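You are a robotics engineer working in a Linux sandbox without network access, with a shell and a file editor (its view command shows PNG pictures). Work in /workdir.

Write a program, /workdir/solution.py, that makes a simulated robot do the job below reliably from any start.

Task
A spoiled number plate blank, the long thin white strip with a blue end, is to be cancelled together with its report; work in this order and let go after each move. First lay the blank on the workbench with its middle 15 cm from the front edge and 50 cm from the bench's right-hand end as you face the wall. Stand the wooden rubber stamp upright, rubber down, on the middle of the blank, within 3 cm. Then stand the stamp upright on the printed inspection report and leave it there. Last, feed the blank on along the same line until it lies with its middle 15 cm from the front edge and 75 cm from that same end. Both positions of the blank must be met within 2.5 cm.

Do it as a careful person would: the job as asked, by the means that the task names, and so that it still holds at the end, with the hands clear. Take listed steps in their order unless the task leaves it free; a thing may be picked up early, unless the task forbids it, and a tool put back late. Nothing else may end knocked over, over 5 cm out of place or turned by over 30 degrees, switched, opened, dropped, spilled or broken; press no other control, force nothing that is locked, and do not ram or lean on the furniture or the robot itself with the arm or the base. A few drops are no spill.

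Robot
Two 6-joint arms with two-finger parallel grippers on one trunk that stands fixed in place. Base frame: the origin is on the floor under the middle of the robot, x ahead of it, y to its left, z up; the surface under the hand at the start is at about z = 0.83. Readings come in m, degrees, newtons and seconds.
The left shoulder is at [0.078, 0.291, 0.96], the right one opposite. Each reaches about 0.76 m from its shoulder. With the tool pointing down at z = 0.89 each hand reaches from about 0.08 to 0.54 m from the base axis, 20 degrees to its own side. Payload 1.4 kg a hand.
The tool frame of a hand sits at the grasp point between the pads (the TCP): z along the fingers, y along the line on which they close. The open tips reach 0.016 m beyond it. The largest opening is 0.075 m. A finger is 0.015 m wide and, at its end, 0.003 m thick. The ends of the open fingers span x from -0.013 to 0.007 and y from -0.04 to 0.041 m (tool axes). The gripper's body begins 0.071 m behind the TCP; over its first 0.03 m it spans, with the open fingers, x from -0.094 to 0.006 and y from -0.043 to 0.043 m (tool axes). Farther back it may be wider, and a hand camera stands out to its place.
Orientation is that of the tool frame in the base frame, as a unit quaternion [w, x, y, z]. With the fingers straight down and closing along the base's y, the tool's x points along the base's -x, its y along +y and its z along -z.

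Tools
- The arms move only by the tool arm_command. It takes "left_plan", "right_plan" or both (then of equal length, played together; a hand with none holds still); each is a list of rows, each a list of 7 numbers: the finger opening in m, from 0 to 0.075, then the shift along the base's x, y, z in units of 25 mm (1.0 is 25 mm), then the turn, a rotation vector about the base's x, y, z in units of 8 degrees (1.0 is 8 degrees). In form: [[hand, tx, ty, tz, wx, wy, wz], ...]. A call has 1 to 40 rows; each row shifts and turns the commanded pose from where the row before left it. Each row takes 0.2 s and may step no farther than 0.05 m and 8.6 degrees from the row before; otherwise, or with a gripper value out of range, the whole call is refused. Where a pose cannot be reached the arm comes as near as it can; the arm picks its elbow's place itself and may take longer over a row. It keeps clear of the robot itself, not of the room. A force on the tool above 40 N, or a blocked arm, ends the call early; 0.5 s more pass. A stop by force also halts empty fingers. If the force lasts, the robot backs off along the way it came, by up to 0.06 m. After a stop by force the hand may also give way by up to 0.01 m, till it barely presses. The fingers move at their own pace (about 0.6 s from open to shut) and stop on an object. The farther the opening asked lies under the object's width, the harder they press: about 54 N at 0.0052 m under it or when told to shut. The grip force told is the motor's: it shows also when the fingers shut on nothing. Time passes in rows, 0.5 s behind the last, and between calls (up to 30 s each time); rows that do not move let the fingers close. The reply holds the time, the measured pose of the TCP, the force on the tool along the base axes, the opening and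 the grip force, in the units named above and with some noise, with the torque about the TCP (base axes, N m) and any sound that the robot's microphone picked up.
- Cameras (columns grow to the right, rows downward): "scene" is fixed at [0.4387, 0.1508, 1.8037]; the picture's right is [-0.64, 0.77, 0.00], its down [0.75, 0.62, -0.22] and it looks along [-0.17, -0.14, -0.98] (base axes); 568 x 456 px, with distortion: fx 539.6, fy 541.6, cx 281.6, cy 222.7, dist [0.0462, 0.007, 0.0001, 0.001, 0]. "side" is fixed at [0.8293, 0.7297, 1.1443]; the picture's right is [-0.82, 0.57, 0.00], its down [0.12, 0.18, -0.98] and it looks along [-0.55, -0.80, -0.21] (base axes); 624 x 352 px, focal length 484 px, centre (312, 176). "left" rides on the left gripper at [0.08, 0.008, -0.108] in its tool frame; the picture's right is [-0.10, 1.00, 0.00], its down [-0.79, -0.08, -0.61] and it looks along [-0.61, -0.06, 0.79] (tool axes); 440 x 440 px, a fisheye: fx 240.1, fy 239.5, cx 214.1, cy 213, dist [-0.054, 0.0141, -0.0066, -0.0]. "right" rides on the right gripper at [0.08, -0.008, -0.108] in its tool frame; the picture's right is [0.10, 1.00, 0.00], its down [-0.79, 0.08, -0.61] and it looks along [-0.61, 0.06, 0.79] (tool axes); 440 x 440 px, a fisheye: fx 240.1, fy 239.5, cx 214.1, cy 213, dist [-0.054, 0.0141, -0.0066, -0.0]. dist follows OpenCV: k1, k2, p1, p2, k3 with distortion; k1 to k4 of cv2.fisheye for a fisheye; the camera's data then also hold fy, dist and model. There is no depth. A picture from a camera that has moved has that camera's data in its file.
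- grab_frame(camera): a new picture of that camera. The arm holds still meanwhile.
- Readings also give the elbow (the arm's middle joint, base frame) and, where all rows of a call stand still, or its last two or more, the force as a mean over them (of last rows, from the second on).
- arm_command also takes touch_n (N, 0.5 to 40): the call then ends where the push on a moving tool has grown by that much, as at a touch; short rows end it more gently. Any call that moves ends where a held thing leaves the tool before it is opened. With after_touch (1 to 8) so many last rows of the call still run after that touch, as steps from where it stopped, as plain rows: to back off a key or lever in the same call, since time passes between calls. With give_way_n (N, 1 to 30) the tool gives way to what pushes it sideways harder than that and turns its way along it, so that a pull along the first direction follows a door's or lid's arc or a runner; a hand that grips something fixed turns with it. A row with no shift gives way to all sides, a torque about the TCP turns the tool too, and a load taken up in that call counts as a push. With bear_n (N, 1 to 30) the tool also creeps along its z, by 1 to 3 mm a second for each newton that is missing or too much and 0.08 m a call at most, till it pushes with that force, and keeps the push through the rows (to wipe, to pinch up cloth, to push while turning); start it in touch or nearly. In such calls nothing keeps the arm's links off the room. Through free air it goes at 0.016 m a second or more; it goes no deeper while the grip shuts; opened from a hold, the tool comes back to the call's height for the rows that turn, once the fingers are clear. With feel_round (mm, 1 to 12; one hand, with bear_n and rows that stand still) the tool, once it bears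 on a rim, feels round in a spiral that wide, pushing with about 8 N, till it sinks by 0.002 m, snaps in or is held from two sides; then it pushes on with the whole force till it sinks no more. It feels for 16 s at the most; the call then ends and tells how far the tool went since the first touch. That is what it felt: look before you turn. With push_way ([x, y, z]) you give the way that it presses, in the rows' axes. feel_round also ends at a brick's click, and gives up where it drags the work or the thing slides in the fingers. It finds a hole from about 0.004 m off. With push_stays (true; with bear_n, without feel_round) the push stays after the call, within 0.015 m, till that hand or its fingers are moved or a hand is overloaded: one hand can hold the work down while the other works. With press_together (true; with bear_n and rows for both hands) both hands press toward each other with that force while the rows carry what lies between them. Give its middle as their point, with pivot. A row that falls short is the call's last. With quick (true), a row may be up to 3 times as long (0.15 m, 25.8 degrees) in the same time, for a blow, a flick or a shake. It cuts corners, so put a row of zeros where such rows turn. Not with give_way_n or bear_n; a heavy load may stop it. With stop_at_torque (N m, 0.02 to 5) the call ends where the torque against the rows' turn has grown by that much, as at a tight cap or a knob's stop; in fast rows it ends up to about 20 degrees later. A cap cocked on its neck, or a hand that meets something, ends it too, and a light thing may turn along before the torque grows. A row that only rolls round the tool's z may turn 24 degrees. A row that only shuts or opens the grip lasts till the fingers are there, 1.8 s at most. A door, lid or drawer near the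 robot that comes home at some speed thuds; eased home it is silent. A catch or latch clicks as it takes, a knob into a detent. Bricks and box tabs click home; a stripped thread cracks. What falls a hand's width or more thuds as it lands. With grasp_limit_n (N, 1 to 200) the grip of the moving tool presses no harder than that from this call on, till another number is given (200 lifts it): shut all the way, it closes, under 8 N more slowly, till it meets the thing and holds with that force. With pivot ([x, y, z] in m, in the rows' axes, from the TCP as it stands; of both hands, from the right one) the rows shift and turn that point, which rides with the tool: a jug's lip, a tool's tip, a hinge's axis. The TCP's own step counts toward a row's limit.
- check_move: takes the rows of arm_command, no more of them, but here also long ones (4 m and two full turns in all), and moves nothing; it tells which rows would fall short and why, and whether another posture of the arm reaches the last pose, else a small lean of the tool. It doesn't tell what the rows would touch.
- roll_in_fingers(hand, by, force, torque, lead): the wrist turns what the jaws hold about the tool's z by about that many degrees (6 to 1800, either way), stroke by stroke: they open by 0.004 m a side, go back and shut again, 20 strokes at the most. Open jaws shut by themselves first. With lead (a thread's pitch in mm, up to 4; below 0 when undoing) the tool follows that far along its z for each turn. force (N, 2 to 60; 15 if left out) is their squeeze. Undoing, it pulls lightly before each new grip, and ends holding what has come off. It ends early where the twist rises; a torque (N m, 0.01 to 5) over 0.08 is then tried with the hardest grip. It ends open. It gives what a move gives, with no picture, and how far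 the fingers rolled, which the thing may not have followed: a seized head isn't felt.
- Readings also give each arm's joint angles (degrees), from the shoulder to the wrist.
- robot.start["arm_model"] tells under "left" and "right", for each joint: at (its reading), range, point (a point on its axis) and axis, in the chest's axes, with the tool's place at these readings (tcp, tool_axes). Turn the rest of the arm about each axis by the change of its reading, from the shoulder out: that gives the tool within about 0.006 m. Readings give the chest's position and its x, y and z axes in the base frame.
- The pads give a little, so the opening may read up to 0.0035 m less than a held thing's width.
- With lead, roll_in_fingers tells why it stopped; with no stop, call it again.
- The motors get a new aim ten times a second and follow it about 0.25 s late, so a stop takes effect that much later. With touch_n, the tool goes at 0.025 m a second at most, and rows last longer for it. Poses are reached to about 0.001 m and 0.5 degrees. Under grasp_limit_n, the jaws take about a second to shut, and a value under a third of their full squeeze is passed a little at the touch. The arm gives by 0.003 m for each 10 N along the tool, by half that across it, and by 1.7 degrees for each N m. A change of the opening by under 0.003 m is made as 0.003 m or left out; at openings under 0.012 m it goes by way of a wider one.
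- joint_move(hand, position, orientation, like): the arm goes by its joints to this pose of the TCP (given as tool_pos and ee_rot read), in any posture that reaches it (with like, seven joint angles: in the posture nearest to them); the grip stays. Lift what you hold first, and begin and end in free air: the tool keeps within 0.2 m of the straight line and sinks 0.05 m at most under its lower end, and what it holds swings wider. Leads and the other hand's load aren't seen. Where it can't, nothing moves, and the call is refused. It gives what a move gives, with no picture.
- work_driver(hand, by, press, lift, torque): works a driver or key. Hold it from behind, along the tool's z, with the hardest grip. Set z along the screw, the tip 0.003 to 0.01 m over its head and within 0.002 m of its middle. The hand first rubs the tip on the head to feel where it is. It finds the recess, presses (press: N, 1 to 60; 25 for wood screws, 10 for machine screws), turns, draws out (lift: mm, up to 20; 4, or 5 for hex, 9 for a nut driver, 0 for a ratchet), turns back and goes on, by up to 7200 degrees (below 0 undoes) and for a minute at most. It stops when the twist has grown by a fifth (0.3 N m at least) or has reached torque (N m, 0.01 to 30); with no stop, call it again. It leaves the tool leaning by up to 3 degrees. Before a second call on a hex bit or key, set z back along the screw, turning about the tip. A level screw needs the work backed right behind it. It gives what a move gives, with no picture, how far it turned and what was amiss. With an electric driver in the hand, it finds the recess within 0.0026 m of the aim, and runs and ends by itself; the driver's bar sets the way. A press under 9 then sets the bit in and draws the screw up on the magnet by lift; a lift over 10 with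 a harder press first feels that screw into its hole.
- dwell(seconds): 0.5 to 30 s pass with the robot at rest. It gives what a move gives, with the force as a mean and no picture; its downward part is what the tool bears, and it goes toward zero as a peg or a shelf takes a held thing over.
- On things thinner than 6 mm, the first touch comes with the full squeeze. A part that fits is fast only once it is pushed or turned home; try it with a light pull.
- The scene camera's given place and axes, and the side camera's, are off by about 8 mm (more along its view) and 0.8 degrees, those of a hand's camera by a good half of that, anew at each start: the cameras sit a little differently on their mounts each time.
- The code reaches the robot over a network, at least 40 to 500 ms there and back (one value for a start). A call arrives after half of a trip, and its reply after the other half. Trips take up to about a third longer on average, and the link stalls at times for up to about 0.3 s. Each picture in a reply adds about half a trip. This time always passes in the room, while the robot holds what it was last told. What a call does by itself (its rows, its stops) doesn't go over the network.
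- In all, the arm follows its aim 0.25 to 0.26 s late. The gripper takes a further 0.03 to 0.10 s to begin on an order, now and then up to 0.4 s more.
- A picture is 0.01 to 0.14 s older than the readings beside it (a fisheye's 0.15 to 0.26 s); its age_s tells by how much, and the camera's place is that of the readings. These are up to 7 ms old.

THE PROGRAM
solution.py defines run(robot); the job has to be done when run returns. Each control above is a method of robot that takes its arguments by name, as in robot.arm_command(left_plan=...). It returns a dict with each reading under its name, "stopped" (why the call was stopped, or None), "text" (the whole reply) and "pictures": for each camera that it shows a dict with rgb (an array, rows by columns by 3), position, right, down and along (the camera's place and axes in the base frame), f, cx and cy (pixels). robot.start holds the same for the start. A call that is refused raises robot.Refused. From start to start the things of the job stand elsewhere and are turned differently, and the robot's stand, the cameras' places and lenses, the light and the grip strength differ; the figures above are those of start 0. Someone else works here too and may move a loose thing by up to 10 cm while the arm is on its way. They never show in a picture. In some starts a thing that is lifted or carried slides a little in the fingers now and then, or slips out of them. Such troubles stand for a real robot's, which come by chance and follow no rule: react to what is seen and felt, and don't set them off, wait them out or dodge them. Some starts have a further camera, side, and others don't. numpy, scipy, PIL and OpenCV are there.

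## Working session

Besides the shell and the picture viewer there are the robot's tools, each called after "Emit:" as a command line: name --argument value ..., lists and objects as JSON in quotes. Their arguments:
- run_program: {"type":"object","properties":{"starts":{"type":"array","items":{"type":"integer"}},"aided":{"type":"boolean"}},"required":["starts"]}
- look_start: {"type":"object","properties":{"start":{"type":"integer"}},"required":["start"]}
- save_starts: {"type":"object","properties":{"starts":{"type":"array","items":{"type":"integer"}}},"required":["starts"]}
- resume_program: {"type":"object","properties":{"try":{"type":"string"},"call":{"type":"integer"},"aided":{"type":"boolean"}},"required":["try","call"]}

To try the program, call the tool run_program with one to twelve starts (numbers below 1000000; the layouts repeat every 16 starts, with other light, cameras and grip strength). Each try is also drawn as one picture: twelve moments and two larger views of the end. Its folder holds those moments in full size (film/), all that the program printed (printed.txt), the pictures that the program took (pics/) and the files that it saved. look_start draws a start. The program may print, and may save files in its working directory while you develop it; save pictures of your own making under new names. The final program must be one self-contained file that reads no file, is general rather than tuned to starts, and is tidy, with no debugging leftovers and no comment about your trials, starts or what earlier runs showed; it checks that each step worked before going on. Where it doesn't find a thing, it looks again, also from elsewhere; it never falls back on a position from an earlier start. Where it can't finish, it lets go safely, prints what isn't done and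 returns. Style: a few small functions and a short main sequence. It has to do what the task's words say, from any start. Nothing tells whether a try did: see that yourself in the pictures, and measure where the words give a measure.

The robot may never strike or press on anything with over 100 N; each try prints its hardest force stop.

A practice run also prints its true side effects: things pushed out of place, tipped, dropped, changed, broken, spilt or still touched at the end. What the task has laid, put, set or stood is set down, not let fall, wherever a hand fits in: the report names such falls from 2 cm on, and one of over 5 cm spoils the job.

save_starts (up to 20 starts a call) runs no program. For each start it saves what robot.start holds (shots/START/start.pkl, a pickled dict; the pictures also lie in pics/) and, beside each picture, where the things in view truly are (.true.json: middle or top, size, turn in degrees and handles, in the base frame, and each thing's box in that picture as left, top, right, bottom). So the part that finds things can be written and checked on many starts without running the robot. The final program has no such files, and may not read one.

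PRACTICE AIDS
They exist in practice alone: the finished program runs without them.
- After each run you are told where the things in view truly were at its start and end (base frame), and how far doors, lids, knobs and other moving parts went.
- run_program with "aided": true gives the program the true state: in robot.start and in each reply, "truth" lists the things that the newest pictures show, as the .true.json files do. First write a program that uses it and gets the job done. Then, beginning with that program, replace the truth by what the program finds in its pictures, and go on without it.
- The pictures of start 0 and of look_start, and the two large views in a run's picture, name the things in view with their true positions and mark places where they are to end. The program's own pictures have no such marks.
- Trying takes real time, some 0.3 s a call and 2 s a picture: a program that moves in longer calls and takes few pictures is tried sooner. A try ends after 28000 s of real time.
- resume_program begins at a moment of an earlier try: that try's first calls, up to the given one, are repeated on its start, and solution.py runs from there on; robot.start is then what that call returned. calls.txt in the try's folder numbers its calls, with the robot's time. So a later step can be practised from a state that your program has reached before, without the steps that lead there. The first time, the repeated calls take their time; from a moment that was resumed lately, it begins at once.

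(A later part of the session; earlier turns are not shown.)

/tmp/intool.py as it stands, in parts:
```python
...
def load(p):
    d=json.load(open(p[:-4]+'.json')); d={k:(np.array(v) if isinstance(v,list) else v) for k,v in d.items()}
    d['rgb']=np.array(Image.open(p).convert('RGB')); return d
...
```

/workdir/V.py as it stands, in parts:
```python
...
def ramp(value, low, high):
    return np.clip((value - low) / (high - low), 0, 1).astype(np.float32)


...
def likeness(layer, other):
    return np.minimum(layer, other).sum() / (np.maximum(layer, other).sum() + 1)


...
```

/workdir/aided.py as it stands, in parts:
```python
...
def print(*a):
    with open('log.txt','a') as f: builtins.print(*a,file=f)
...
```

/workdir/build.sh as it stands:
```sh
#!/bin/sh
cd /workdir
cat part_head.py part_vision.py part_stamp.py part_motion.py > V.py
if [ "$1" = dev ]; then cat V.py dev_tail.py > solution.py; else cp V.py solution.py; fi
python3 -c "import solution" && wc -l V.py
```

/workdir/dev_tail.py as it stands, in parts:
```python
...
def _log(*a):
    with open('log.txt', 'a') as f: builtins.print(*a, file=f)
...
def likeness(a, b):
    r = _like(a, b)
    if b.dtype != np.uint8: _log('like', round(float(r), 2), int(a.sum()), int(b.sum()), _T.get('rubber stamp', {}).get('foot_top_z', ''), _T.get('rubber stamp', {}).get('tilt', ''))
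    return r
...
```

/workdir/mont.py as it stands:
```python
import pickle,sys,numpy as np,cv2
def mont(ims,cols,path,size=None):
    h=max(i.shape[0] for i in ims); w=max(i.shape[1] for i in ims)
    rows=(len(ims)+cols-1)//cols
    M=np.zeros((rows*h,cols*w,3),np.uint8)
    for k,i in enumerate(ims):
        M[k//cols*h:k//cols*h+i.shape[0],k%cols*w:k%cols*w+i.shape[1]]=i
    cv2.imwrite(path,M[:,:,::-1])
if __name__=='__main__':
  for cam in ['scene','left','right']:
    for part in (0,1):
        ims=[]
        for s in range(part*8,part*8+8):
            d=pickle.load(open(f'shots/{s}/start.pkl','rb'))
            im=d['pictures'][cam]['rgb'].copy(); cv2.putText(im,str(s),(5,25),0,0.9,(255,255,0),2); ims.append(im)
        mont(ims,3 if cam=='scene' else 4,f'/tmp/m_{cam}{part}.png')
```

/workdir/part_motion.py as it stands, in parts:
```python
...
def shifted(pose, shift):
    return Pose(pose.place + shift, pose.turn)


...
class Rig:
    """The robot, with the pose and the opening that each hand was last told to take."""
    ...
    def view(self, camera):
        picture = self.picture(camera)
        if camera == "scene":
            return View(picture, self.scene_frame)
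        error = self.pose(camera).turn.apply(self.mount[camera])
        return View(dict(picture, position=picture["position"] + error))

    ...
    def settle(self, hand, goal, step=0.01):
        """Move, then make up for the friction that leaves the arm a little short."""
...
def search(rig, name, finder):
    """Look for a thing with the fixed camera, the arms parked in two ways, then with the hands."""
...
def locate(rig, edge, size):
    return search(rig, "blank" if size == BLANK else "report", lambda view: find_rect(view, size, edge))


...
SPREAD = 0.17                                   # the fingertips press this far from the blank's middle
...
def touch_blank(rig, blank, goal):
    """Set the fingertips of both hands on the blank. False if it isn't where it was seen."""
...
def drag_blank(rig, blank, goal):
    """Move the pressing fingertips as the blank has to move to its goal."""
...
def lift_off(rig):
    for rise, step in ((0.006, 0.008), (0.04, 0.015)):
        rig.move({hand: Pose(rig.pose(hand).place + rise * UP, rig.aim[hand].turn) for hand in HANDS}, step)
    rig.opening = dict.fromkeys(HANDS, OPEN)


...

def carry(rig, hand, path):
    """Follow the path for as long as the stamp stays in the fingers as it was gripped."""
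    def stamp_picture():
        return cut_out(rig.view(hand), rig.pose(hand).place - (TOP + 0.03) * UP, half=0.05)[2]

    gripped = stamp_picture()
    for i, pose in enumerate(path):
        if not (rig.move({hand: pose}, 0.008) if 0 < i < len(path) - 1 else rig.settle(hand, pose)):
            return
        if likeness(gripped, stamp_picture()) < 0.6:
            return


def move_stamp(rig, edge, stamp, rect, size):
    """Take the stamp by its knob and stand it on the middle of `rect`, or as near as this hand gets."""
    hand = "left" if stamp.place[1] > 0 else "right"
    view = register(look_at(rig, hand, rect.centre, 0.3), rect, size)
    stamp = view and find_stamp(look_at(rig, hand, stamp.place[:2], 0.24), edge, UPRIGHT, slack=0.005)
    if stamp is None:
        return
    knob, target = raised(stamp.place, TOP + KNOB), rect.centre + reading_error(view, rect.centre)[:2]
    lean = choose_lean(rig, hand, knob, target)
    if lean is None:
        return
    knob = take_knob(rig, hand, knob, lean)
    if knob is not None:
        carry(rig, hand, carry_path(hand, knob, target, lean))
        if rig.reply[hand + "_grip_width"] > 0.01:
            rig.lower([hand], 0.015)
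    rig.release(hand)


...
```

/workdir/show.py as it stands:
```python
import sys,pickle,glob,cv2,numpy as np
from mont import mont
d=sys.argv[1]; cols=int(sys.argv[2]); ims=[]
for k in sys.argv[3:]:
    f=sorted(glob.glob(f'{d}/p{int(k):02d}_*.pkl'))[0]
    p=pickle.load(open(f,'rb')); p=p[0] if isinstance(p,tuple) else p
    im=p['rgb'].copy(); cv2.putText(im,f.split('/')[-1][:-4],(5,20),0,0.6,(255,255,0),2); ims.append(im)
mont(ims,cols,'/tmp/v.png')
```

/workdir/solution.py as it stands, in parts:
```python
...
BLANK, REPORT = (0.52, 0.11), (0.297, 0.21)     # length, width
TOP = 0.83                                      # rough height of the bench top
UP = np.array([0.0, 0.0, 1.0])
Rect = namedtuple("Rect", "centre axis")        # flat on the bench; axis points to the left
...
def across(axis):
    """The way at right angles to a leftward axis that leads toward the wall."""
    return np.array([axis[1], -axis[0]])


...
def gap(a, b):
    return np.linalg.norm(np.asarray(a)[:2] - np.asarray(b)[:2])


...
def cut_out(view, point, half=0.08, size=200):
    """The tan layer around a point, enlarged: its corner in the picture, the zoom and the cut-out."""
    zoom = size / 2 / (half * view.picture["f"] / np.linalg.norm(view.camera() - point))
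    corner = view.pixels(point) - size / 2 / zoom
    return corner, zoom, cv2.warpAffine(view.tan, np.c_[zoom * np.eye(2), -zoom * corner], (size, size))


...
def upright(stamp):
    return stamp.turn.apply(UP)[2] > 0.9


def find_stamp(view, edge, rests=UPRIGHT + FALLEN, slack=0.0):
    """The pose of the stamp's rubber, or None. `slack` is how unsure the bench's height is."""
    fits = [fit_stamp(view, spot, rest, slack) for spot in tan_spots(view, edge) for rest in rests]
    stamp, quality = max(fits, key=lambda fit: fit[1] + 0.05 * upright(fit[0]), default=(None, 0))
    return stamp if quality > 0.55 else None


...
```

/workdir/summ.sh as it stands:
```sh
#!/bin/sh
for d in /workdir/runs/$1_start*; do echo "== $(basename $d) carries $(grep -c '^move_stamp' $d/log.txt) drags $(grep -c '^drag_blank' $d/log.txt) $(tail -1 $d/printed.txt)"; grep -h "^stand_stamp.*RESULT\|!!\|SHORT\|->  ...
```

View /tmp/w.png

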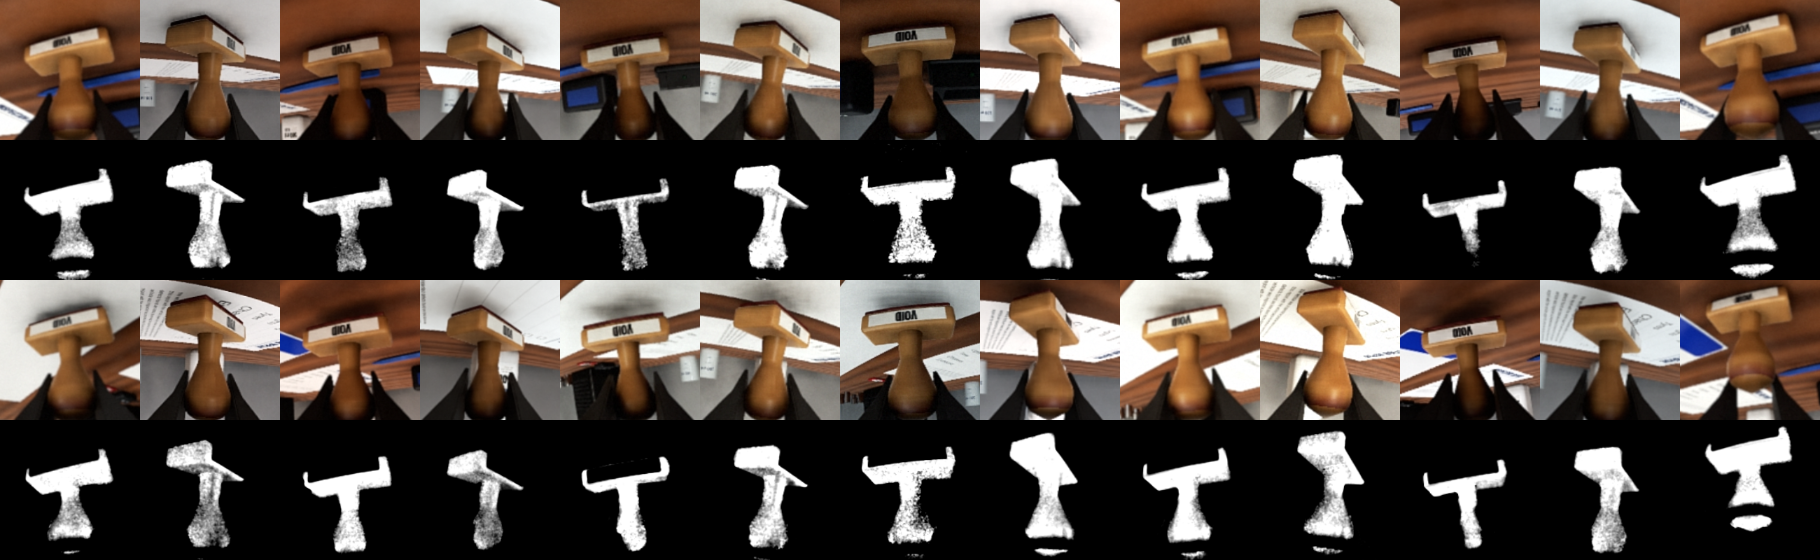

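```bash
cd /workdir && cat > /tmp/like3.py <<'E'
import pickle,sys,numpy as np,cv2
sys.path.insert(0,'/workdir')
from V import *
np.set_printoptions(suppress=True,precision=2,linewidth=220)
seqs=pickle.load(open('/tmp/seqs.pkl','rb'))
sat=lambda t: ramp(cv2.GaussianBlur(t,(0,0),1.5),0.05,0.25)
def shift(a,b):
    r=cv2.matchTemplate(np.pad(b,40),a,cv2.TM_CCORR); return np.hypot(*(np.array(np.unravel_index(r.argmax(),r.shape))-40))
for n,s in seqs:
    t=[x[0] for x in s]
    print(n.ljust(11),'sat',np.array([likeness(sat(t[0]),sat(x)) for x in t[1:]]).min().round(2),'bin',np.array([likeness(t[0]>.1,x>.1) for x in t[1:]]).round(2),
      'synth',[round(float(likeness(t[0]>.1,np.roll(t[1],-k,0)>.1)),2) for k in (10,20)],'shift',np.array([shift(t[0],x) for x in t[1:]]).round().astype(int))
E
python3 /tmp/like3.py; grep -h '^like' runs/024_start45/log.txt runs/024_start43/log.txt | tail -32 | cut -c1-60 | tr '\n' ';'
```

```text
start24682  sat 0.86 bin [0.93 0.95 0.93 0.91 0.9  0.88 0.88 0.87 0.86 0.85] synth [0.56, 0.36] shift [0 0 0 0 1 1 1 1 0 0]
start24682  sat 0.93 bin [0.96 0.95 0.96 0.94 0.95 0.94] synth [0.67, 0.48] shift [1 0 0 0 0 0]
start36     sat 0.86 bin [0.93 0.93 0.92 0.91 0.9  0.9  0.85 0.87 0.87 0.87 0.87] synth [0.59, 0.36] shift [0 0 1 0 1 1 1 1 1 1 0]
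start36     sat 0.92 bin [0.94 0.95 0.93 0.92 0.95 0.93] synth [0.64, 0.45] shift [1 0 0 0 0 0]
start38     sat 0.82 bin [0.88 0.85 0.84 0.84 0.82 0.84 0.85 0.87 0.87 0.85 0.85 0.86 0.87] synth [0.52, 0.35] shift [0 0 0 0 0 0 0 0 1 0 1 0 1]
start38     sat 0.94 bin [0.94 0.94 0.94 0.94 0.95 0.95] synth [0.66, 0.49] shift [0 0 0 0 0 0]
start43     sat 0.88 bin [0.91 0.92 0.91 0.92 0.92 0.93 0.92 0.92 0.9  0.91 0.89 0.88 0.9  0.91 0.91] synth [0.6, 0.4] shift [1 1 1 1 1 1 1 1 1 1 1 1 1 1 1]
start43     sat 0.74 bin [0.73 0.73 0.73 0.74 0.73 0.73] synth [0.59, 0.45] shift [7 7 7 6 7 7]
start45     sat 0.91 bin [0.93 0.94 0.93 0.93 0.93 0.92 0.91 0.91 0.91 0.91 0.91] synth [0.56, 0.38] shift [1 0 0 0 0 1 1 1 1 1 1]
start45     sat 0.73 bin [0.95 0.73 0.74 0.73 0.73 0.73] synth [0.68, 0.53] shift [1 6 6 6 7 7]
start64     sat 0.78 bin [0.92 0.84 0.8  0.8  0.78 0.81 0.86 0.86 0.84 0.83 0.82] synth [0.55, 0.29] shift [0 1 1 1 1 1 1 1 1 1 1]
start64     sat 0.94 bin [0.95 0.94 0.94 0.95 0.95 0.95] synth [0.7, 0.52] shift [1 0 0 0 1 1]
slid        sat 0.01 bin [0.93 0.45 0.01] synth [0.57, 0.36] shift [ 1 16 55]
like 0.89 6732 6673 [0.845, 0.923] 0;like 0.83 6732 6454 [0.847, 0.925] 0;like 0.87 6732 6398 [0.846, 0.925] 1;like 0.88 6732 6845 [0.846, 0.925] 0;like 0.87 6732 6809 [0.844, 0.923] 1;like 0.91 8217 8148 [0.842, 0.925] 5;like 0.7 8217 8115 [0.841, 0.924] 5;like 0.72 8217 8241 [0.841, 0.925] 5;like 0.65 8217 6804 [0.842, 0.926] 5;like 0.73 8217 8137 [0.842, 0.926] 5;like 0.68 8217 7535 [0.841, 0.925] 5;like 0.86 6943 7367 [0.844, 0.923] 2;like 0.84 6943 7387 [0.837, 0.917] 2;like 0.79 6943 6217 [0.839, 0.918] 2;like 0.85 6943 7121 [0.841, 0.92] 2;like 0.85 6943 7266 [0.844, 0.923] 1;like 0.85 6943 7235 [0.846, 0.924] 1;like 0.85 6943 7474 [0.846, 0.924] 1;like 0.85 6943 7548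 [0.846, 0.925] 1;like 0.85 6943 7184 [0.847, 0.925] 1;like 0.82 6943 6987 [0.846, 0.925] 1;like 0.81 6943 6545 [0.846, 0.925] 1;like 0.79 6943 6143 [0.848, 0.926] 1;like 0.8 6943 6138 [0.846, 0.925] 1;like 0.83 6943 6467 [0.847, 0.926] 1;like 0.82 6943 6440 [0.846, 0.925] 1;like 0.72 7384 7748 [0.843, 0.928] 6;like 0.72 7384 7900 [0.844, 0.93] 7;like 0.72 7384 7416 [0.844, 0.93] 7;like 0.72 7384 7147 [0.844, 0.93] 7;like 0.71 7384 7928 [0.846, 0.932] 7;like 0.7 7384 7818 [0.84, 0.926] 6;
```

```bash
cd /workdir && python3 - <<'E'
s=open('part_motion.py').read()
a=s.index('def carry(rig'); b=s.index('def move_stamp(')
s=s[:a]+'''def carry(rig, hand, path):
    """Follow the path for as long as the stamp stays in the fingers as it was gripped."""
    def silhouette():
        return cut_out(rig.view(hand), rig.pose(hand).place - (TOP + 0.03) * UP, half=0.05)[2] > 0.1

    gripped = silhouette()
    if not rig.settle(hand, path[0]):
        return
    for pose in path[1:]:
        sag = rig.aim[hand].place[2] - rig.pose(hand).place[2]
        if likeness(gripped, silhouette()) < 0.6 or not rig.move({hand: shifted(pose, sag * UP)}, 0.008):
            return
    rig.settle(hand, path[-1])


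'''+s[b:]
open('part_motion.py','w').write(s)
s=open('dev_tail.py').read()
s=s.replace("if b.dtype != np.uint8:","if b.dtype == bool:")
open('dev_tail.py','w').write(s)
open('stress2_tail.py','w').write('''
# ---- stress: the blank is pushed out of place after step 1; one carry is broken off; one grip is high
_S = dict(pushed=False, broke=0, high=0)
_ms = move_stamp
def move_stamp(rig, edge, stamp, rect, size):
    _ms(rig, edge, stamp, rect, size)
    if size == BLANK and not _S['pushed']:
        _S['pushed'] = True; rng = _S['rng']
        b = locate(rig, edge, BLANK); s = search(rig, 'stamp', lambda v: find_stamp(v, edge))
        off = np.array([b.axis, across(b.axis)]) @ (s.place[:2] - b.centre)
        if upright(s) and gap(np.abs(off), (SPREAD, 0)) > 0.09:
            goal = Rect(b.centre + [rng.uniform(-0.03, 0.01), -rng.uniform(0.04, 0.09)], b.axis)
            _log('  !! PUSH blank', goal.centre, 'stamp offset', off)
            if touch_blank(rig, b, goal): drag_blank(rig, b, goal)
            lift_off(rig)
_carry = carry
def carry(rig, hand, path):
    if _S['broke'] == 0:
        _S['broke'] = 1
        k = next((i for i, p in enumerate(path) if p.place[1] < _S['stop']), len(path))
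        _log('  !! BROKEN OFF', k, len(path)); path = path[:max(k, 2)]
    elif _S['broke'] == 1:
        _S['broke'] = 2; k = int(_S['rng'].integers(1, max(2, len(path) - 1))); mv = Rig.move; n = [0]
        def move(s, goals, step=0.03, **o):
            if step == 0.008:
                n[0] += 1
                if n[0] == k:
                    row = s.row(hand, s.aim[hand], goals[hand], 7); w = s.reply[hand + '_grip_width']
                    s.reply = s.robot.arm_command(**{hand + '_plan': [row] * 2 + [[w + 0.004] + row[1:]] * 1 + [row] * 4})
                    s.aim[hand] = s.pose(hand) if s.reply['stopped'] else goals[hand]
                    _log('  !! LOOSENED', k, s.reply['stopped'], s.reply[hand + '_grip_width'])
                    return not s.reply['stopped']
            return mv(s, goals, step, **o)
        Rig.move = move
        try: return _carry(rig, hand, path)
        finally: Rig.move = mv
    _carry(rig, hand, path)
_run2 = _run
def _run(robot):
    rng = _S['rng'] = np.random.default_rng(int(abs(robot.start['left_tool_pos'][0] * 1e4 + robot.start['right_tool_pos'][1] * 1e6)))
    _S['stop'] = rng.choice([0.13, -0.08, 0.16, -0.12])
    _run2(robot)
''')
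E
./build.sh dev && cat stress2_tail.py >> solution.py && python3 -c "import solution"
```

```text
792 V.py
```

Emit:
run_program --starts '[24682,36,38,43,45,64,49,50]' --aided true

```text
start 24682: the program ran to its end; ended at 260 s after 240 calls; force stops 0; side effects: none; picture: runs/025_start24682/film.png
truly, at the start (base frame, m): plate blank middle [0.345, -0.084, 0.831], turned -90.0 degrees; workbench top top [0.655, 0.15, 0.83], turned -90.0 degrees; rubber stamp middle [0.527, 0.192, 0.869], turned -90.0 degrees; report sheet middle [0.68, -0.07, 0.83], its own corners [[0.572, -0.217, 0.83], [0.782, -0.22, 0.831], [0.788, 0.077, 0.831], [0.578, 0.08, 0.83]], 100% lying open; workbench drawer lock middle [0.332, 0.222, 0.69], turned to 90.0 degrees (shut 0.0, open 90.0); pen middle [0.595, 0.2, 0.834], turned -85.0 degrees; workbench right drawer middle [0.51, -0.075, 0.654], slid to 0.0 (shut 0.0, open 0.44); car key middle [0.646, -0.283, 0.837], turned -10.0 degrees; diagnostic adapter middle [0.69, 0.22, 0.855], turned -82.0 degrees; computer power key middle [0.642, -0.395, 0.989], slid to -0.0 (shut 0.0, open 0.004)
truly, at the end (base frame, m): plate blank middle [0.444, 0.101, 0.831], turned -90.0 degrees; workbench top top [0.655, 0.15, 0.83], turned -90.0 degrees; rubber stamp middle [0.679, -0.066, 0.869], turned -127.0 degrees; report sheet middle [0.68, -0.07, 0.83], its own corners [[0.572, -0.217, 0.83], [0.782, -0.22, 0.831], [0.788, 0.077, 0.831], [0.578, 0.08, 0.83]], 100% lying open; computer power key middle [0.642, -0.395, 0.989], slid to -0.0 (shut 0.0, open 0.004); socket middle [0.62, -0.52, 0.849], turned -90.0 degrees; socket middle [0.62, -0.58, 0.849], turned -70.0 degrees; tread gauge middle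 [0.614, 0.66, 0.836], turned -60.0 degrees; socket middle [0.68, -0.52, 0.849], turned -50.0 degrees
truly, parts that move: workbench drawer lock turns from 0 (shut) to 90 (open) degrees: 90 at the start, 90 to 90 on the way, 90 at the end; workbench right drawer slides from 0 (shut) to 440 (open) mm: 0 at the start, 0 to 0 on the way, 0 at the end; computer power key slides from 0 (shut) to 4 (open) mm: -0 at the start, -0 to -0 on the way, -0 at the end; workbench left drawer slides from 0 (shut) to 440 (open) mm: 0 at the start, 0 to 0 on the way, 0 at the end; sanitiser pump slides from 0 (shut) to 13 (open) mm: -0 at the start, -0 to -0 on the way, -0 at the end; remote power key slides from 0 (shut) to 4 (open) mm: -0 at the start, -0 to -0 on the way, -0 at the end
Done.

start 36: the program ran to its end; ended at 288 s after 232 calls; force stops 0; side effects: none; picture: runs/025_start36/film.png
truly, at the start (base frame, m): plate blank middle [0.405, -0.027, 0.831], turned -90.0 degrees; workbench top top [0.655, 0.1, 0.83], turned -90.0 degrees; rubber stamp middle [0.533, 0.205, 0.869], turned -90.0 degrees; report sheet middle [0.68, -0.12, 0.83], its own corners [[0.572, -0.267, 0.83], [0.782, -0.27, 0.831], [0.788, 0.026, 0.831], [0.578, 0.03, 0.83]], 100% lying open; workbench drawer lock middle [0.332, 0.172, 0.69], turned to 90.0 degrees (shut 0.0, open 90.0); pen middle [0.595, 0.15, 0.834], turned -85.0 degrees; workbench right drawer middle [0.51, -0.125, 0.654], slid to 0.0 (shut 0.0, open 0.44); car key middle [0.646, -0.333, 0.837], turned -10.0 degrees
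truly, at the end (base frame, m): plate blank middle [0.444, 0.052, 0.831], turned -90.0 degrees; workbench top top [0.655, 0.1, 0.83], turned -90.0 degrees; rubber stamp middle [0.677, -0.121, 0.869], turned -121.0 degrees; report sheet middle [0.68, -0.12, 0.83], its own corners [[0.572, -0.267, 0.83], [0.782, -0.271, 0.831], [0.788, 0.026, 0.831], [0.578, 0.03, 0.83]], 100% lying open; computer power key middle [0.642, -0.445, 0.989], slid to -0.0 (shut 0.0, open 0.004); knee pad middle [0.12, 0.775, 0.855]; socket middle [0.62, -0.57, 0.849], turned -90.0 degrees; tread gauge middle [0.614, 0.61, 0.836], turned -60.0 degrees; socket middle [0.62, -0.63, 0.849], turned -70.0 degrees
truly, parts that move: workbench drawer lock turns from 0 (shut) to 90 (open) degrees: 90 at the start, 90 to 90 on the way, 90 at the end; workbench right drawer slides from 0 (shut) to 440 (open) mm: 0 at the start, 0 to 0 on the way, 0 at the end; computer power key slides from 0 (shut) to 4 (open) mm: -0 at the start, -0 to -0 on the way, -0 at the end; workbench left drawer slides from 0 (shut) to 440 (open) mm: 0 at the start, 0 to 0 on the way, 0 at the end; sanitiser pump slides from 0 (shut) to 13 (open) mm: -0 at the start, -0 to -0 on the way, -0 at the end; remote power key slides from 0 (shut) to 4 (open) mm: -0 at the start, -0 to -0 on the way, -0 at the end
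Done.

start 38: the program ran to its end; ended at 232 s after 198 calls; force stops 0; side effects: none; picture: runs/025_start38/film.png
truly, at the start (base frame, m): plate blank middle [0.546, -0.118, 0.831], turned -90.0 degrees; workbench top top [0.705, 0.1, 0.83], turned -90.0 degrees; rubber stamp middle [0.603, 0.258, 0.869], turned -90.0 degrees; report sheet middle [0.73, -0.12, 0.83], its own corners [[0.622, -0.267, 0.83], [0.832, -0.27, 0.831], [0.838, 0.026, 0.831], [0.628, 0.03, 0.83]], 100% lying open; workbench drawer lock middle [0.382, 0.172, 0.69], turned to 90.0 degrees (shut 0.0, open 90.0); pen middle [0.645, 0.15, 0.834], turned -85.0 degrees
truly, at the end (base frame, m): plate blank middle [0.491, 0.049, 0.831], turned -91.0 degrees; workbench top top [0.705, 0.1, 0.83], turned -90.0 degrees; rubber stamp middle [0.712, -0.12, 0.869], turned -135.0 degrees; report sheet middle [0.731, -0.12, 0.83], its own corners [[0.623, -0.266, 0.83], [0.832, -0.271, 0.831], [0.839, 0.026, 0.831], [0.629, 0.031, 0.83]], 100% lying open; computer power key middle [0.692, -0.445, 0.989], slid to -0.0 (shut 0.0, open 0.004)
truly, parts that move: workbench drawer lock turns from 0 (shut) to 90 (open) degrees: 90 at the start, 90 to 90 on the way, 90 at the end; computer power key slides from 0 (shut) to 4 (open) mm: -0 at the start, -0 to -0 on the way, -0 at the end; sanitiser pump slides from 0 (shut) to 13 (open) mm: -0 at the start, -0 to -0 on the way, -0 at the end; workbench right drawer slides from 0 (shut) to 440 (open) mm: 0 at the start, 0 to 0 on the way, 0 at the end; remote power key slides from 0 (shut) to 4 (open) mm: -0 at the start, -0 to -0 on the way, -0 at the end; workbench right door turns from 0 (shut) to 105 (open) degrees: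 0 at the start, 0 to 0 on the way, 0 at the end
Done.

start 43: the program ran to its end; ended at 268 s after 257 calls; force stops 0; side effects: none; picture: runs/025_start43/film.png
truly, at the start (base frame, m): plate blank middle [0.369, -0.077, 0.831], turned -90.0 degrees; workbench top top [0.655, 0.1, 0.83], turned -90.0 degrees; rubber stamp middle [0.638, 0.259, 0.869], turned -90.0 degrees; report sheet middle [0.68, -0.12, 0.83], its own corners [[0.572, -0.267, 0.83], [0.782, -0.27, 0.831], [0.788, 0.026, 0.831], [0.578, 0.03, 0.83]], 100% lying open; workbench drawer lock middle [0.332, 0.172, 0.69], turned to 90.0 degrees (shut 0.0, open 90.0); pen middle [0.595, 0.15, 0.834], turned -85.0 degrees; diagnostic adapter middle [0.69, 0.17, 0.855], turned -82.0 degrees; car key middle [0.646, -0.333, 0.837], turned -10.0 degrees; workbench right drawer middle [0.51, -0.125, 0.654], slid to 0.0 (shut 0.0, open 0.44); computer power key middle [0.642, -0.445, 0.989], slid to -0.0 (shut 0.0, open 0.004)
truly, at the end (base frame, m): plate blank middle [0.447, 0.049, 0.831], turned -91.0 degrees; workbench top top [0.655, 0.1, 0.83], turned -90.0 degrees; rubber stamp middle [0.687, -0.119, 0.869], turned -142.0 degrees; report sheet middle [0.68, -0.12, 0.83], its own corners [[0.573, -0.267, 0.83], [0.783, -0.271, 0.831], [0.788, 0.026, 0.831], [0.578, 0.03, 0.83]], 100% lying open; computer power key middle [0.642, -0.445, 0.989], slid to -0.0 (shut 0.0, open 0.004); socket middle [0.62, -0.57, 0.849], turned -90.0 degrees; socket middle [0.62, -0.63, 0.849], turned -70.0 degrees; tread gauge middle [0.614, 0.61, 0.836], turned -60.0 degrees; car key middle [0.646, -0.333, 0.837], turned -10.0 degrees
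truly, parts that move: workbench drawer lock turns from 0 (shut) to 90 (open) degrees: 90 at the start, 90 to 90 on the way, 90 at the end; workbench right drawer slides from 0 (shut) to 440 (open) mm: 0 at the start, 0 to 0 on the way, 0 at the end; computer power key slides from 0 (shut) to 4 (open) mm: -0 at the start, -0 to -0 on the way, -0 at the end; workbench left drawer slides from 0 (shut) to 440 (open) mm: 0 at the start, 0 to 0 on the way, 0 at the end; workbench right door turns from 0 (shut) to 105 (open) degrees: 0 at the start, 0 to 0 on the way, 0 at the end; sanitiser pump slides from 0 (shut) to 13 (open) mm: -0 at the start, -0 to -0 on the way, -0 at the end; remote power key slides from 0 (shut) to 4 (open) mm: -0 at the start, -0 to -0 on the way, -0 at the end
Done.

start 45: the program ran to its end; ended at 167 s after 153 calls; force stops 0; side effects: stamp tipped; picture: runs/025_start45/film.png
truly, at the start (base frame, m): plate blank middle [0.416, 0.059, 0.831], turned -90.0 degrees; workbench top top [0.655, 0.15, 0.83], turned -90.0 degrees; rubber stamp middle [0.537, 0.205, 0.869], turned -90.0 degrees; report sheet middle [0.68, -0.07, 0.83], its own corners [[0.572, -0.217, 0.83], [0.782, -0.22, 0.831], [0.788, 0.076, 0.831], [0.578, 0.08, 0.83]], 100% lying open; workbench drawer lock middle [0.332, 0.222, 0.69], turned to 90.0 degrees (shut 0.0, open 90.0); pen middle [0.595, 0.2, 0.834], turned -85.0 degrees; diagnostic adapter middle [0.69, 0.22, 0.855], turned -82.0 degrees; workbench right drawer middle [0.51, -0.075, 0.654], slid to 0.0 (shut 0.0, open 0.44)
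truly, at the end (base frame, m): plate blank middle [0.439, -0.143, 0.831], turned -91.0 degrees; workbench top top [0.655, 0.15, 0.83], turned -90.0 degrees; rubber stamp middle [0.385, 0.136, 0.846], turned -102.0 degrees; report sheet middle [0.68, -0.07, 0.83], its own corners [[0.572, -0.217, 0.83], [0.782, -0.22, 0.831], [0.788, 0.076, 0.831], [0.578, 0.08, 0.83]], 100% lying open; computer power key middle [0.642, -0.395, 0.989], slid to -0.0 (shut 0.0, open 0.004); socket middle [0.62, -0.52, 0.849], turned -90.0 degrees; socket middle [0.62, -0.58, 0.849], turned -70.0 degrees; socket middle [0.68, -0.52, 0.849], turned -50.0 degrees
truly, parts that move: workbench drawer lock turns from 0 (shut) to 90 (open) degrees: 90 at the start, 90 to 90 on the way, 90 at the end; workbench right drawer slides from 0 (shut) to 440 (open) mm: 0 at the start, 0 to 0 on the way, 0 at the end; computer power key slides from 0 (shut) to 4 (open) mm: -0 at the start, -0 to -0 on the way, -0 at the end; workbench left drawer slides from 0 (shut) to 440 (open) mm: 0 at the start, 0 to 0 on the way, 0 at the end; sanitiser pump slides from 0 (shut) to 13 (open) mm: -0 at the start, -0 to -0 on the way, -0 at the end; remote power key slides from 0 (shut) to 4 (open) mm: -0 at the start, -0 to -0 on the way, -0 at the end
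Stopped because the stamp has fallen over. Not done: stamp the blank, stamp the report, feed the blank on.

start 64: the program ran to its end; ended at 263 s after 219 calls; force stops 0; side effects: none; picture: runs/025_start64/film.png
truly, at the start (base frame, m): plate blank middle [0.378, -0.01, 0.831], turned -90.0 degrees; workbench top top [0.655, 0.1, 0.83], turned -90.0 degrees; rubber stamp middle [0.384, 0.311, 0.869], turned -90.0 degrees; report sheet middle [0.68, -0.12, 0.83], its own corners [[0.572, -0.267, 0.83], [0.782, -0.27, 0.831], [0.788, 0.026, 0.831], [0.578, 0.03, 0.83]], 100% lying open; workbench drawer lock middle [0.332, 0.172, 0.69], turned to 90.0 degrees (shut 0.0, open 90.0); pen middle [0.595, 0.15, 0.834], turned -85.0 degrees; workbench right drawer middle [0.51, -0.125, 0.654], slid to 0.0 (shut 0.0, open 0.44); car key middle [0.646, -0.333, 0.837], turned -10.0 degrees
truly, at the end (base frame, m): plate blank middle [0.445, 0.058, 0.831], turned -91.0 degrees; workbench top top [0.655, 0.1, 0.83], turned -90.0 degrees; rubber stamp middle [0.679, -0.111, 0.869], turned -118.0 degrees; report sheet middle [0.68, -0.12, 0.83], its own corners [[0.572, -0.267, 0.83], [0.782, -0.27, 0.831], [0.788, 0.026, 0.831], [0.578, 0.03, 0.83]], 100% lying open; computer power key middle [0.642, -0.445, 0.989], slid to -0.0 (shut 0.0, open 0.004); socket middle [0.62, -0.57, 0.849], turned -90.0 degrees; socket middle [0.62, -0.63, 0.849], turned -70.0 degrees
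truly, parts that move: workbench drawer lock turns from 0 (shut) to 90 (open) degrees: 90 at the start, 90 to 90 on the way, 90 at the end; workbench right drawer slides from 0 (shut) to 440 (open) mm: 0 at the start, 0 to 0 on the way, 0 at the end; computer power key slides from 0 (shut) to 4 (open) mm: -0 at the start, -0 to -0 on the way, -0 at the end; workbench left drawer slides from 0 (shut) to 440 (open) mm: 0 at the start, 0 to 0 on the way, 0 at the end; workbench right door turns from 0 (shut) to 105 (open) degrees: 0 at the start, 0 to 0 on the way, 0 at the end; sanitiser pump slides from 0 (shut) to 13 (open) mm: -0 at the start, -0 to -0 on the way, -0 at the end
Done.

start 49: the program ran to its end; ended at 315 s after 231 calls; force stops 0; side effects: none; picture: runs/025_start49/film.png
truly, at the start (base frame, m): plate blank middle [0.528, -0.04, 0.831], turned -90.0 degrees; workbench top top [0.705, 0.15, 0.83], turned -90.0 degrees; rubber stamp middle [0.522, 0.398, 0.869], turned -90.0 degrees; report sheet middle [0.73, -0.07, 0.83], its own corners [[0.622, -0.217, 0.83], [0.832, -0.22, 0.831], [0.838, 0.077, 0.831], [0.628, 0.08, 0.83]], 100% lying open; workbench drawer lock middle [0.382, 0.222, 0.69], turned to 90.0 degrees (shut 0.0, open 90.0); pen middle [0.645, 0.2, 0.834], turned -85.0 degrees
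truly, at the end (base frame, m): plate blank middle [0.497, 0.095, 0.831], turned -91.0 degrees; workbench top top [0.705, 0.15, 0.83], turned -90.0 degrees; rubber stamp middle [0.691, -0.084, 0.869], turned -149.0 degrees; report sheet middle [0.73, -0.07, 0.83], its own corners [[0.623, -0.217, 0.83], [0.833, -0.22, 0.831], [0.838, 0.077, 0.831], [0.628, 0.08, 0.83]], 100% lying open; knee pad middle [0.17, 0.825, 0.855]; computer power key middle [0.692, -0.395, 0.989], slid to -0.0 (shut 0.0, open 0.004); socket middle [0.67, -0.52, 0.849], turned -90.0 degrees; socket middle [0.67, -0.58, 0.849], turned -70.0 degrees
truly, parts that move: workbench drawer lock turns from 0 (shut) to 90 (open) degrees: 90 at the start, 90 to 90 on the way, 90 at the end; computer power key slides from 0 (shut) to 4 (open) mm: -0 at the start, -0 to -0 on the way, -0 at the end; workbench right drawer slides from 0 (shut) to 440 (open) mm: 0 at the start, 0 to 0 on the way, 0 at the end; sanitiser pump slides from 0 (shut) to 13 (open) mm: -0 at the start, -0 to -0 on the way, -0 at the end; remote power key slides from 0 (shut) to 4 (open) mm: -0 at the start, -0 to -0 on the way, -0 at the end
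Done.

start 50: the program ran to its end; ended at 278 s after 249 calls; force stops 0; side effects: none; picture: runs/025_start50/film.png
truly, at the start (base frame, m): plate blank middle [0.391, -0.062, 0.831], turned -90.0 degrees; workbench top top [0.605, 0.1, 0.83], turned -90.0 degrees; rubber stamp middle [0.457, 0.275, 0.869], turned -90.0 degrees; report sheet middle [0.63, -0.12, 0.83], its own corners [[0.522, -0.267, 0.83], [0.732, -0.27, 0.831], [0.738, 0.026, 0.831], [0.528, 0.03, 0.83]], 100% lying open; pen middle [0.545, 0.15, 0.834], turned -85.0 degrees; diagnostic adapter middle [0.64, 0.17, 0.855], turned -82.0 degrees; workbench right drawer middle [0.46, -0.125, 0.654], slid to 0.0 (shut 0.0, open 0.44); car key middle [0.596, -0.333, 0.837], turned -10.0 degrees; computer power key middle [0.592, -0.445, 0.989], slid to -0.0 (shut 0.0, open 0.004); adapter dock middle [0.67, 0.33, 0.846], turned -90.0 degrees
truly, at the end (base frame, m): plate blank middle [0.395, 0.053, 0.831], turned -90.0 degrees; workbench top top [0.605, 0.1, 0.83], turned -90.0 degrees; rubber stamp middle [0.63, -0.118, 0.869], turned -142.0 degrees; report sheet middle [0.63, -0.12, 0.83], its own corners [[0.522, -0.267, 0.83], [0.732, -0.27, 0.831], [0.738, 0.027, 0.831], [0.528, 0.03, 0.83]], 100% lying open; socket middle [0.57, -0.57, 0.849], turned -90.0 degrees; tread gauge middle [0.564, 0.61, 0.836], turned -60.0 degrees; socket middle [0.57, -0.63, 0.849], turned -70.0 degrees; car key middle [0.596, -0.333, 0.837], turned -10.0 degrees; socket middle [0.63, -0.57, 0.849], turned -50.0 degrees; socket middle [0.63, -0.63, 0.849], turned -30.0 degrees; small computer middle [0.7, -0.445, 0.99], turned -90.0 degrees; remote control middle [0.67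, 0.47, 0.838], turned -90.0 degrees
truly, parts that move: workbench right drawer slides from 0 (shut) to 440 (open) mm: 0 at the start, 0 to 0 on the way, 0 at the end; computer power key slides from 0 (shut) to 4 (open) mm: -0 at the start, -0 to -0 on the way, -0 at the end; workbench left drawer slides from 0 (shut) to 440 (open) mm: 0 at the start, 0 to 0 on the way, 0 at the end; sanitiser pump slides from 0 (shut) to 13 (open) mm: -0 at the start, -0 to -0 on the way, -0 at the end; remote power key slides from 0 (shut) to 4 (open) mm: -0 at the start, -0 to -0 on the way, -0 at the end
Done.
```

```bash
cd /workdir && ./summ.sh 025; for d in runs/025_start*; do echo "== $d"; awk '/^fit/{sub(/.*in tool/,"FIT"); printf "%s ", $0} /^like/{printf "%s ", $2} /^move_stamp/{print ""}' $d/log.txt | sed 's/lean [0-9]* \[[^]]*\]//g'; done; grep -B12 -A14 LOOSENED runs/025_start45/log.txt | grep -v PIC | cut -c1-150
```

```text
== 025_start24682 carries 4 drags 4 Done.
  !! BROKEN OFF 9 10
  !! PUSH blank [ 0.4388 -0.2102] stamp offset [0.0452 0.0091]
register -> None 
touch_blank -> False 
  !! LOOSENED 1 None 0.0
stand_stamp [0.151 0.504] s-b [-0.002 -0.003] s-r [-0.241 -0.079]
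stand_stamp [0.154 0.751] s-b [ 0.235 -0.167] s-r [-0.001  0.004]
== 025_start36 carries 4 drags 4 Done.
  !! BROKEN OFF 8 11
  !! LOOSENED 1 None 0.0255
stand_stamp [0.153 0.505] s-b [0.012 0.004] s-r [-0.225 -0.071]
stand_stamp [0.154 0.752] s-b [ 0.233 -0.173] s-r [-0.003 -0.001]
== 025_start38 carries 4 drags 2 Done.
  !! BROKEN OFF 11 13
  !! LOOSENED 1 None 0.0248
stand_stamp [0.154 0.501] s-b [0.011 0.008] s-r [-0.225 -0.071]
stand_stamp [0.151 0.749] s-b [ 0.221 -0.169] s-r [-0.019  0.   ]
== 025_start43 carries 4 drags 4 Done.
  !! BROKEN OFF 11 14
  !! LOOSENED 3 None 0.0
stand_stamp [0.158 0.511] s-b [0.002 0.   ] s-r [-0.23  -0.069]
stand_stamp [0.157 0.749] s-b [ 0.24  -0.168] s-r [0.007 0.001]
== 025_start45 carries 2 drags 4 Stopped because the stamp has fallen over. Not done: stamp the blank, stamp the report, feed the blank on.
  !! BROKEN OFF 4 11
  !! PUSH blank [ 0.4428 -0.1978] stamp offset [ 0.3243 -0.0001]
  !! LOOSENED 2 None 0.0
== 025_start49 carries 4 drags 4 Done.
  !! BROKEN OFF 6 13
  !! PUSH blank [ 0.4814 -0.2139] stamp offset [0.3325 0.0018]
  !! LOOSENED 4 None 0.0
stand_stamp [0.156 0.502] s-b [0.004 0.005] s-r [-0.23  -0.073]
stand_stamp [0.157 0.745] s-b [ 0.194 -0.179] s-r [-0.039 -0.014]
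== 025_start50 carries 4 drags 5 Done.
  !! BROKEN OFF 4 12
  !! PUSH blank [ 0.3958 -0.2353] stamp offset [0.3843 0.009 ]
  !! LOOSENED 2 None 0.0298
stand_stamp [0.151 0.506] s-b [ 0.001 -0.002] s-r [-0.238 -0.076]
stand_stamp [0.155 0.753] s-b [ 0.235 -0.171] s-r [0.    0.002]
== 025_start64 carries 4 drags 3 Done.
  !! BROKEN OFF 8 11
  !! LOOSENED 1 None 0.0
stand_stamp [0.147 0.5  ] s-b [-0.008  0.003] s-r [-0.251 -0.077]
stand_stamp [0.155 0.758] s-b [ 0.234 -0.169] s-r [-0.001  0.009]
== runs/025_start24682
FIT [ 7.5 -3.1 71.6]  FIT [  5.5  -0.3 -10.2]  FIT [-5.3 -0.6 -3.4]  0.92 0.93 0.92 0.91 0.88 0.86 0.86 0.86 
FIT [11.3 -5.9 77.7]  FIT [-5.2  0.3 -7.4]  0.95 0.26 
FIT [ 9.2 -4.8 81.9]  FIT [-1.7  0.4 -8.4]  0.97 
FIT [18.9 -5.3 72.5]  FIT [-1.8 -0.3 -2. ]  0.92 0.93 0.93 0.92 0.94 
== runs/025_start36
FIT [18.5  0.1 54.6]  FIT [  2.8  -2.3 -10.6]  FIT [-5.7 -1.7 -3.9]  0.93 0.92 0.91 0.9 0.91 0.9 0.82 
FIT [11.1  1.2 87.5]  FIT [-6.9  1.  -3.3]  0.96 0.31 
FIT [ 7.9  3.2 85. ]  FIT [-10.7   0.9  -2.8]  0.93 0.95 
FIT [30.4  3.6 89.9]  FIT [-10.4   0.    3.1]  0.92 0.93 0.94 0.9 0.94 
== runs/025_start38
FIT [28.4  2.7 93.2]  FIT [-7.5 -1.6  2.2]  0.9 0.88 0.84 0.84 0.84 0.87 0.87 0.88 0.85 0.86 
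FIT [13.8  1.4 85.1]  FIT [-9.2  1.7 -5.4]  0.93 0.31 
FIT [ 9.7  0.3 81.4]  FIT [-10.1   1.6  -2.6]  0.94 0.94 
FIT [22.   4.9 82.7]  FIT [-8.1  2.   8.6]  0.93 0.93 0.94 0.93 0.94 
== runs/025_start43
FIT [18.1  0.7 68.8]  FIT [-0.1  0.3 -4.4]  0.91 0.91 0.92 0.93 0.93 0.92 0.9 0.91 0.91 0.87 
FIT [15.  -0.6 75.8]  FIT [  1.7   0.7 -17.3]  0.95 0.96 0.94 0.29 
FIT [ 5.7 -1.4 80.4]  FIT [  4.6  -0.2 -17.5]  FIT [-7.   1.7 -5.2]  0.97 0.96 
FIT [12.3 -0.5 62.4]  FIT [  6.6  -0.7 -11.5]  FIT [-8.7 -0.3  1.2]  0.93 0.89 0.95 0.91 0.94 
== runs/025_start45
FIT [10.7 -2.6 86. ]  FIT [-2.9 -0.9 -2.8]  0.91 0.84 0.83 
FIT [10.2  0.5 85.3]  FIT [-7.2 -1.1 -5.1]  0.94 0.93 0.0 
== runs/025_start49
FIT [18.2 -2.9 82.6]  FIT [-7.4 -0.1  2.3]  0.94 0.93 0.95 0.93 0.9 
FIT [21.9  0.8 85.1]  FIT [-1.3 -1.  -3.5]  0.94 0.92 0.91 0.92 0.1 
FIT [24.1 -1.7 78.7]  FIT [-6.3 -1.3 -2.6]  0.91 0.9 0.91 0.91 
FIT [25.7  3.  77.4]  FIT [-4.1  2.9  6.5]  0.96 0.96 0.97 0.96 
== runs/025_start50
FIT [ 8.1 -4.8 81. ]  FIT [-2.1  0.2 -5.3]  0.95 0.92 0.94 
FIT [ 6.9 -6.1 82. ]  FIT [-2.9  0.3 -4.1]  0.93 0.92 0.33 
FIT [ 6.3 -0.9 76.5]  FIT [-3.6  0.2 -6.2]  0.9 0.9 0.86 0.91 0.88 0.84 
FIT [14.9 -1.9 82.1]  FIT [-2.2  0.2 -9.3]  0.98 0.96 0.97 0.97 0.97 
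== runs/025_start64
FIT [20.2  2.8 90.5]  FIT [-15.6  -4.1   8.9]  0.95 0.86 0.84 0.81 0.82 0.83 0.85 
FIT [12.2  2.  82.8]  FIT [-3.8  0.5 -8.8]  0.95 0.11 
FIT [ 4.7 -0.6 92.8]  FIT [ -1.    3.3 -15.5]  0.94 0.96 0.95 
FIT [21.1  3.  80.6]  FIT [-8.4  2.3  1.4]  0.94 0.94 0.93 0.95 0.94 0.92 
      TRUE rubber stamp [0.443, 0.175, 0.882] -97.0 2
    l 155.6 [0.4476 0.1739 0.9011] err [-4.  1. -9.] 1.3 F [0.0, -0.2, -4.8] w 0.0294 
      TRUE rubber stamp [0.447, 0.173, 0.89] -97.0 2
    l 156.3 [0.4508 0.1727 0.9081] err [-4.  1. -8.] 1.2 F [-1.8, -0.5, -2.0] w 0.0294 
like 0.94 7717 7591 [0.85, 0.929] 2
      TRUE rubber stamp [0.442, 0.132, 0.896] -103.0 1
    l 158.2 [0.4456 0.1286 0.9091] err [-3.  2. -2.] 0.6 F [-4.3, 2.1, -1.5] w 0.0294 
like 0.93 7717 7306 [0.857, 0.936] 1
      TRUE rubber stamp [0.385, 0.136, 0.846] -102.0 90
  !! LOOSENED 2 None 0.0
like 0.0 7717 3487 [0.829, 0.863] 90
    l 162.0 [0.4437 0.0832 0.9036] err [-1.  1.  1.] 0.2 F [-4.3, 3.3, -0.5] w 0.0748 
    l 163.6 [0.4103 0.1021 0.9815] err [ 0.  0. -6.] 0.7 F [0.1, -0.2, -2.3] w 0.0748 
move_stamp -> None 
    l 166.4 [0.27 0.48 1.03] err [-2. -1. -1.] 0.3 F [-1.6, -2.4, -3.3] w 0.0748 
    r 166.4 [ 0.27 -0.48  1.03] err [ 5. -2.  0.] 0.6 F [2.6, -1.7, 2.6] w 0.075 
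locate -> Rect([ 0.4354 -0.1501],88.4) [0.439, -0.143, 0.831]
find_stamp -> Pose([0.4213 0.1211 0.016 ],[ 78.   0. -90.]) [0.385, 0.136, 0.846]
```

```bash
cd /workdir && grep -A9 'PUSH' runs/025_start24682/log.txt | cut -c1-140; n=$(grep -B1 'register -> None' runs/025_start24682/log.txt | head -1 | awk '{print $2}'); python3 show.py runs/025_start24682 2 $((n-1)) $n; grep -c . /dev/null; grep -l 'register -> None' runs/0{12,13,14,17,24,25}_start*/log.txt
```

```text
  !! PUSH blank [ 0.4388 -0.2102] stamp offset [0.0452 0.0091]
    l 116.0 [0.4314 0.0288 0.97  ] err [0. 1. 2.] 0.8 F [-7.6, 6.4, -3.6] w 0.0152 
    r 116.0 [ 0.4315 -0.3116  0.97  ] err [-3.  0.  2.] 0.4 F [-6.6, -0.7, -3.2] w 0.015 
    l 117.0 [0.4314 0.0288 0.9368] err [0. 0. 3.] 0.7 F [1.0, -0.7, 2.1] w 0.0152 
    r 117.0 [ 0.4315 -0.3116  0.9367] err [-1.  1.  6.] 0.7 F [2.3, -0.3, 0.6] w 0.015 
  PIC 34 left
register -> None 
touch_blank -> False 
    l 118.6 [0.4318 0.0288 0.9456] err [0. 0. 1.] 0.7 F [-3.6, 4.1, -1.8] w 0.0152 
    r 118.6 [ 0.431  -0.3104  0.9483] err [-3.  1. -2.] 0.2 F [-4.8, -0.2, -2.6] w 0.015 
0
runs/014_start48/log.txt
runs/014_start50/log.txt
runs/014_start54/log.txt
runs/017_start71/log.txt
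runs/025_start24682/log.txt
```

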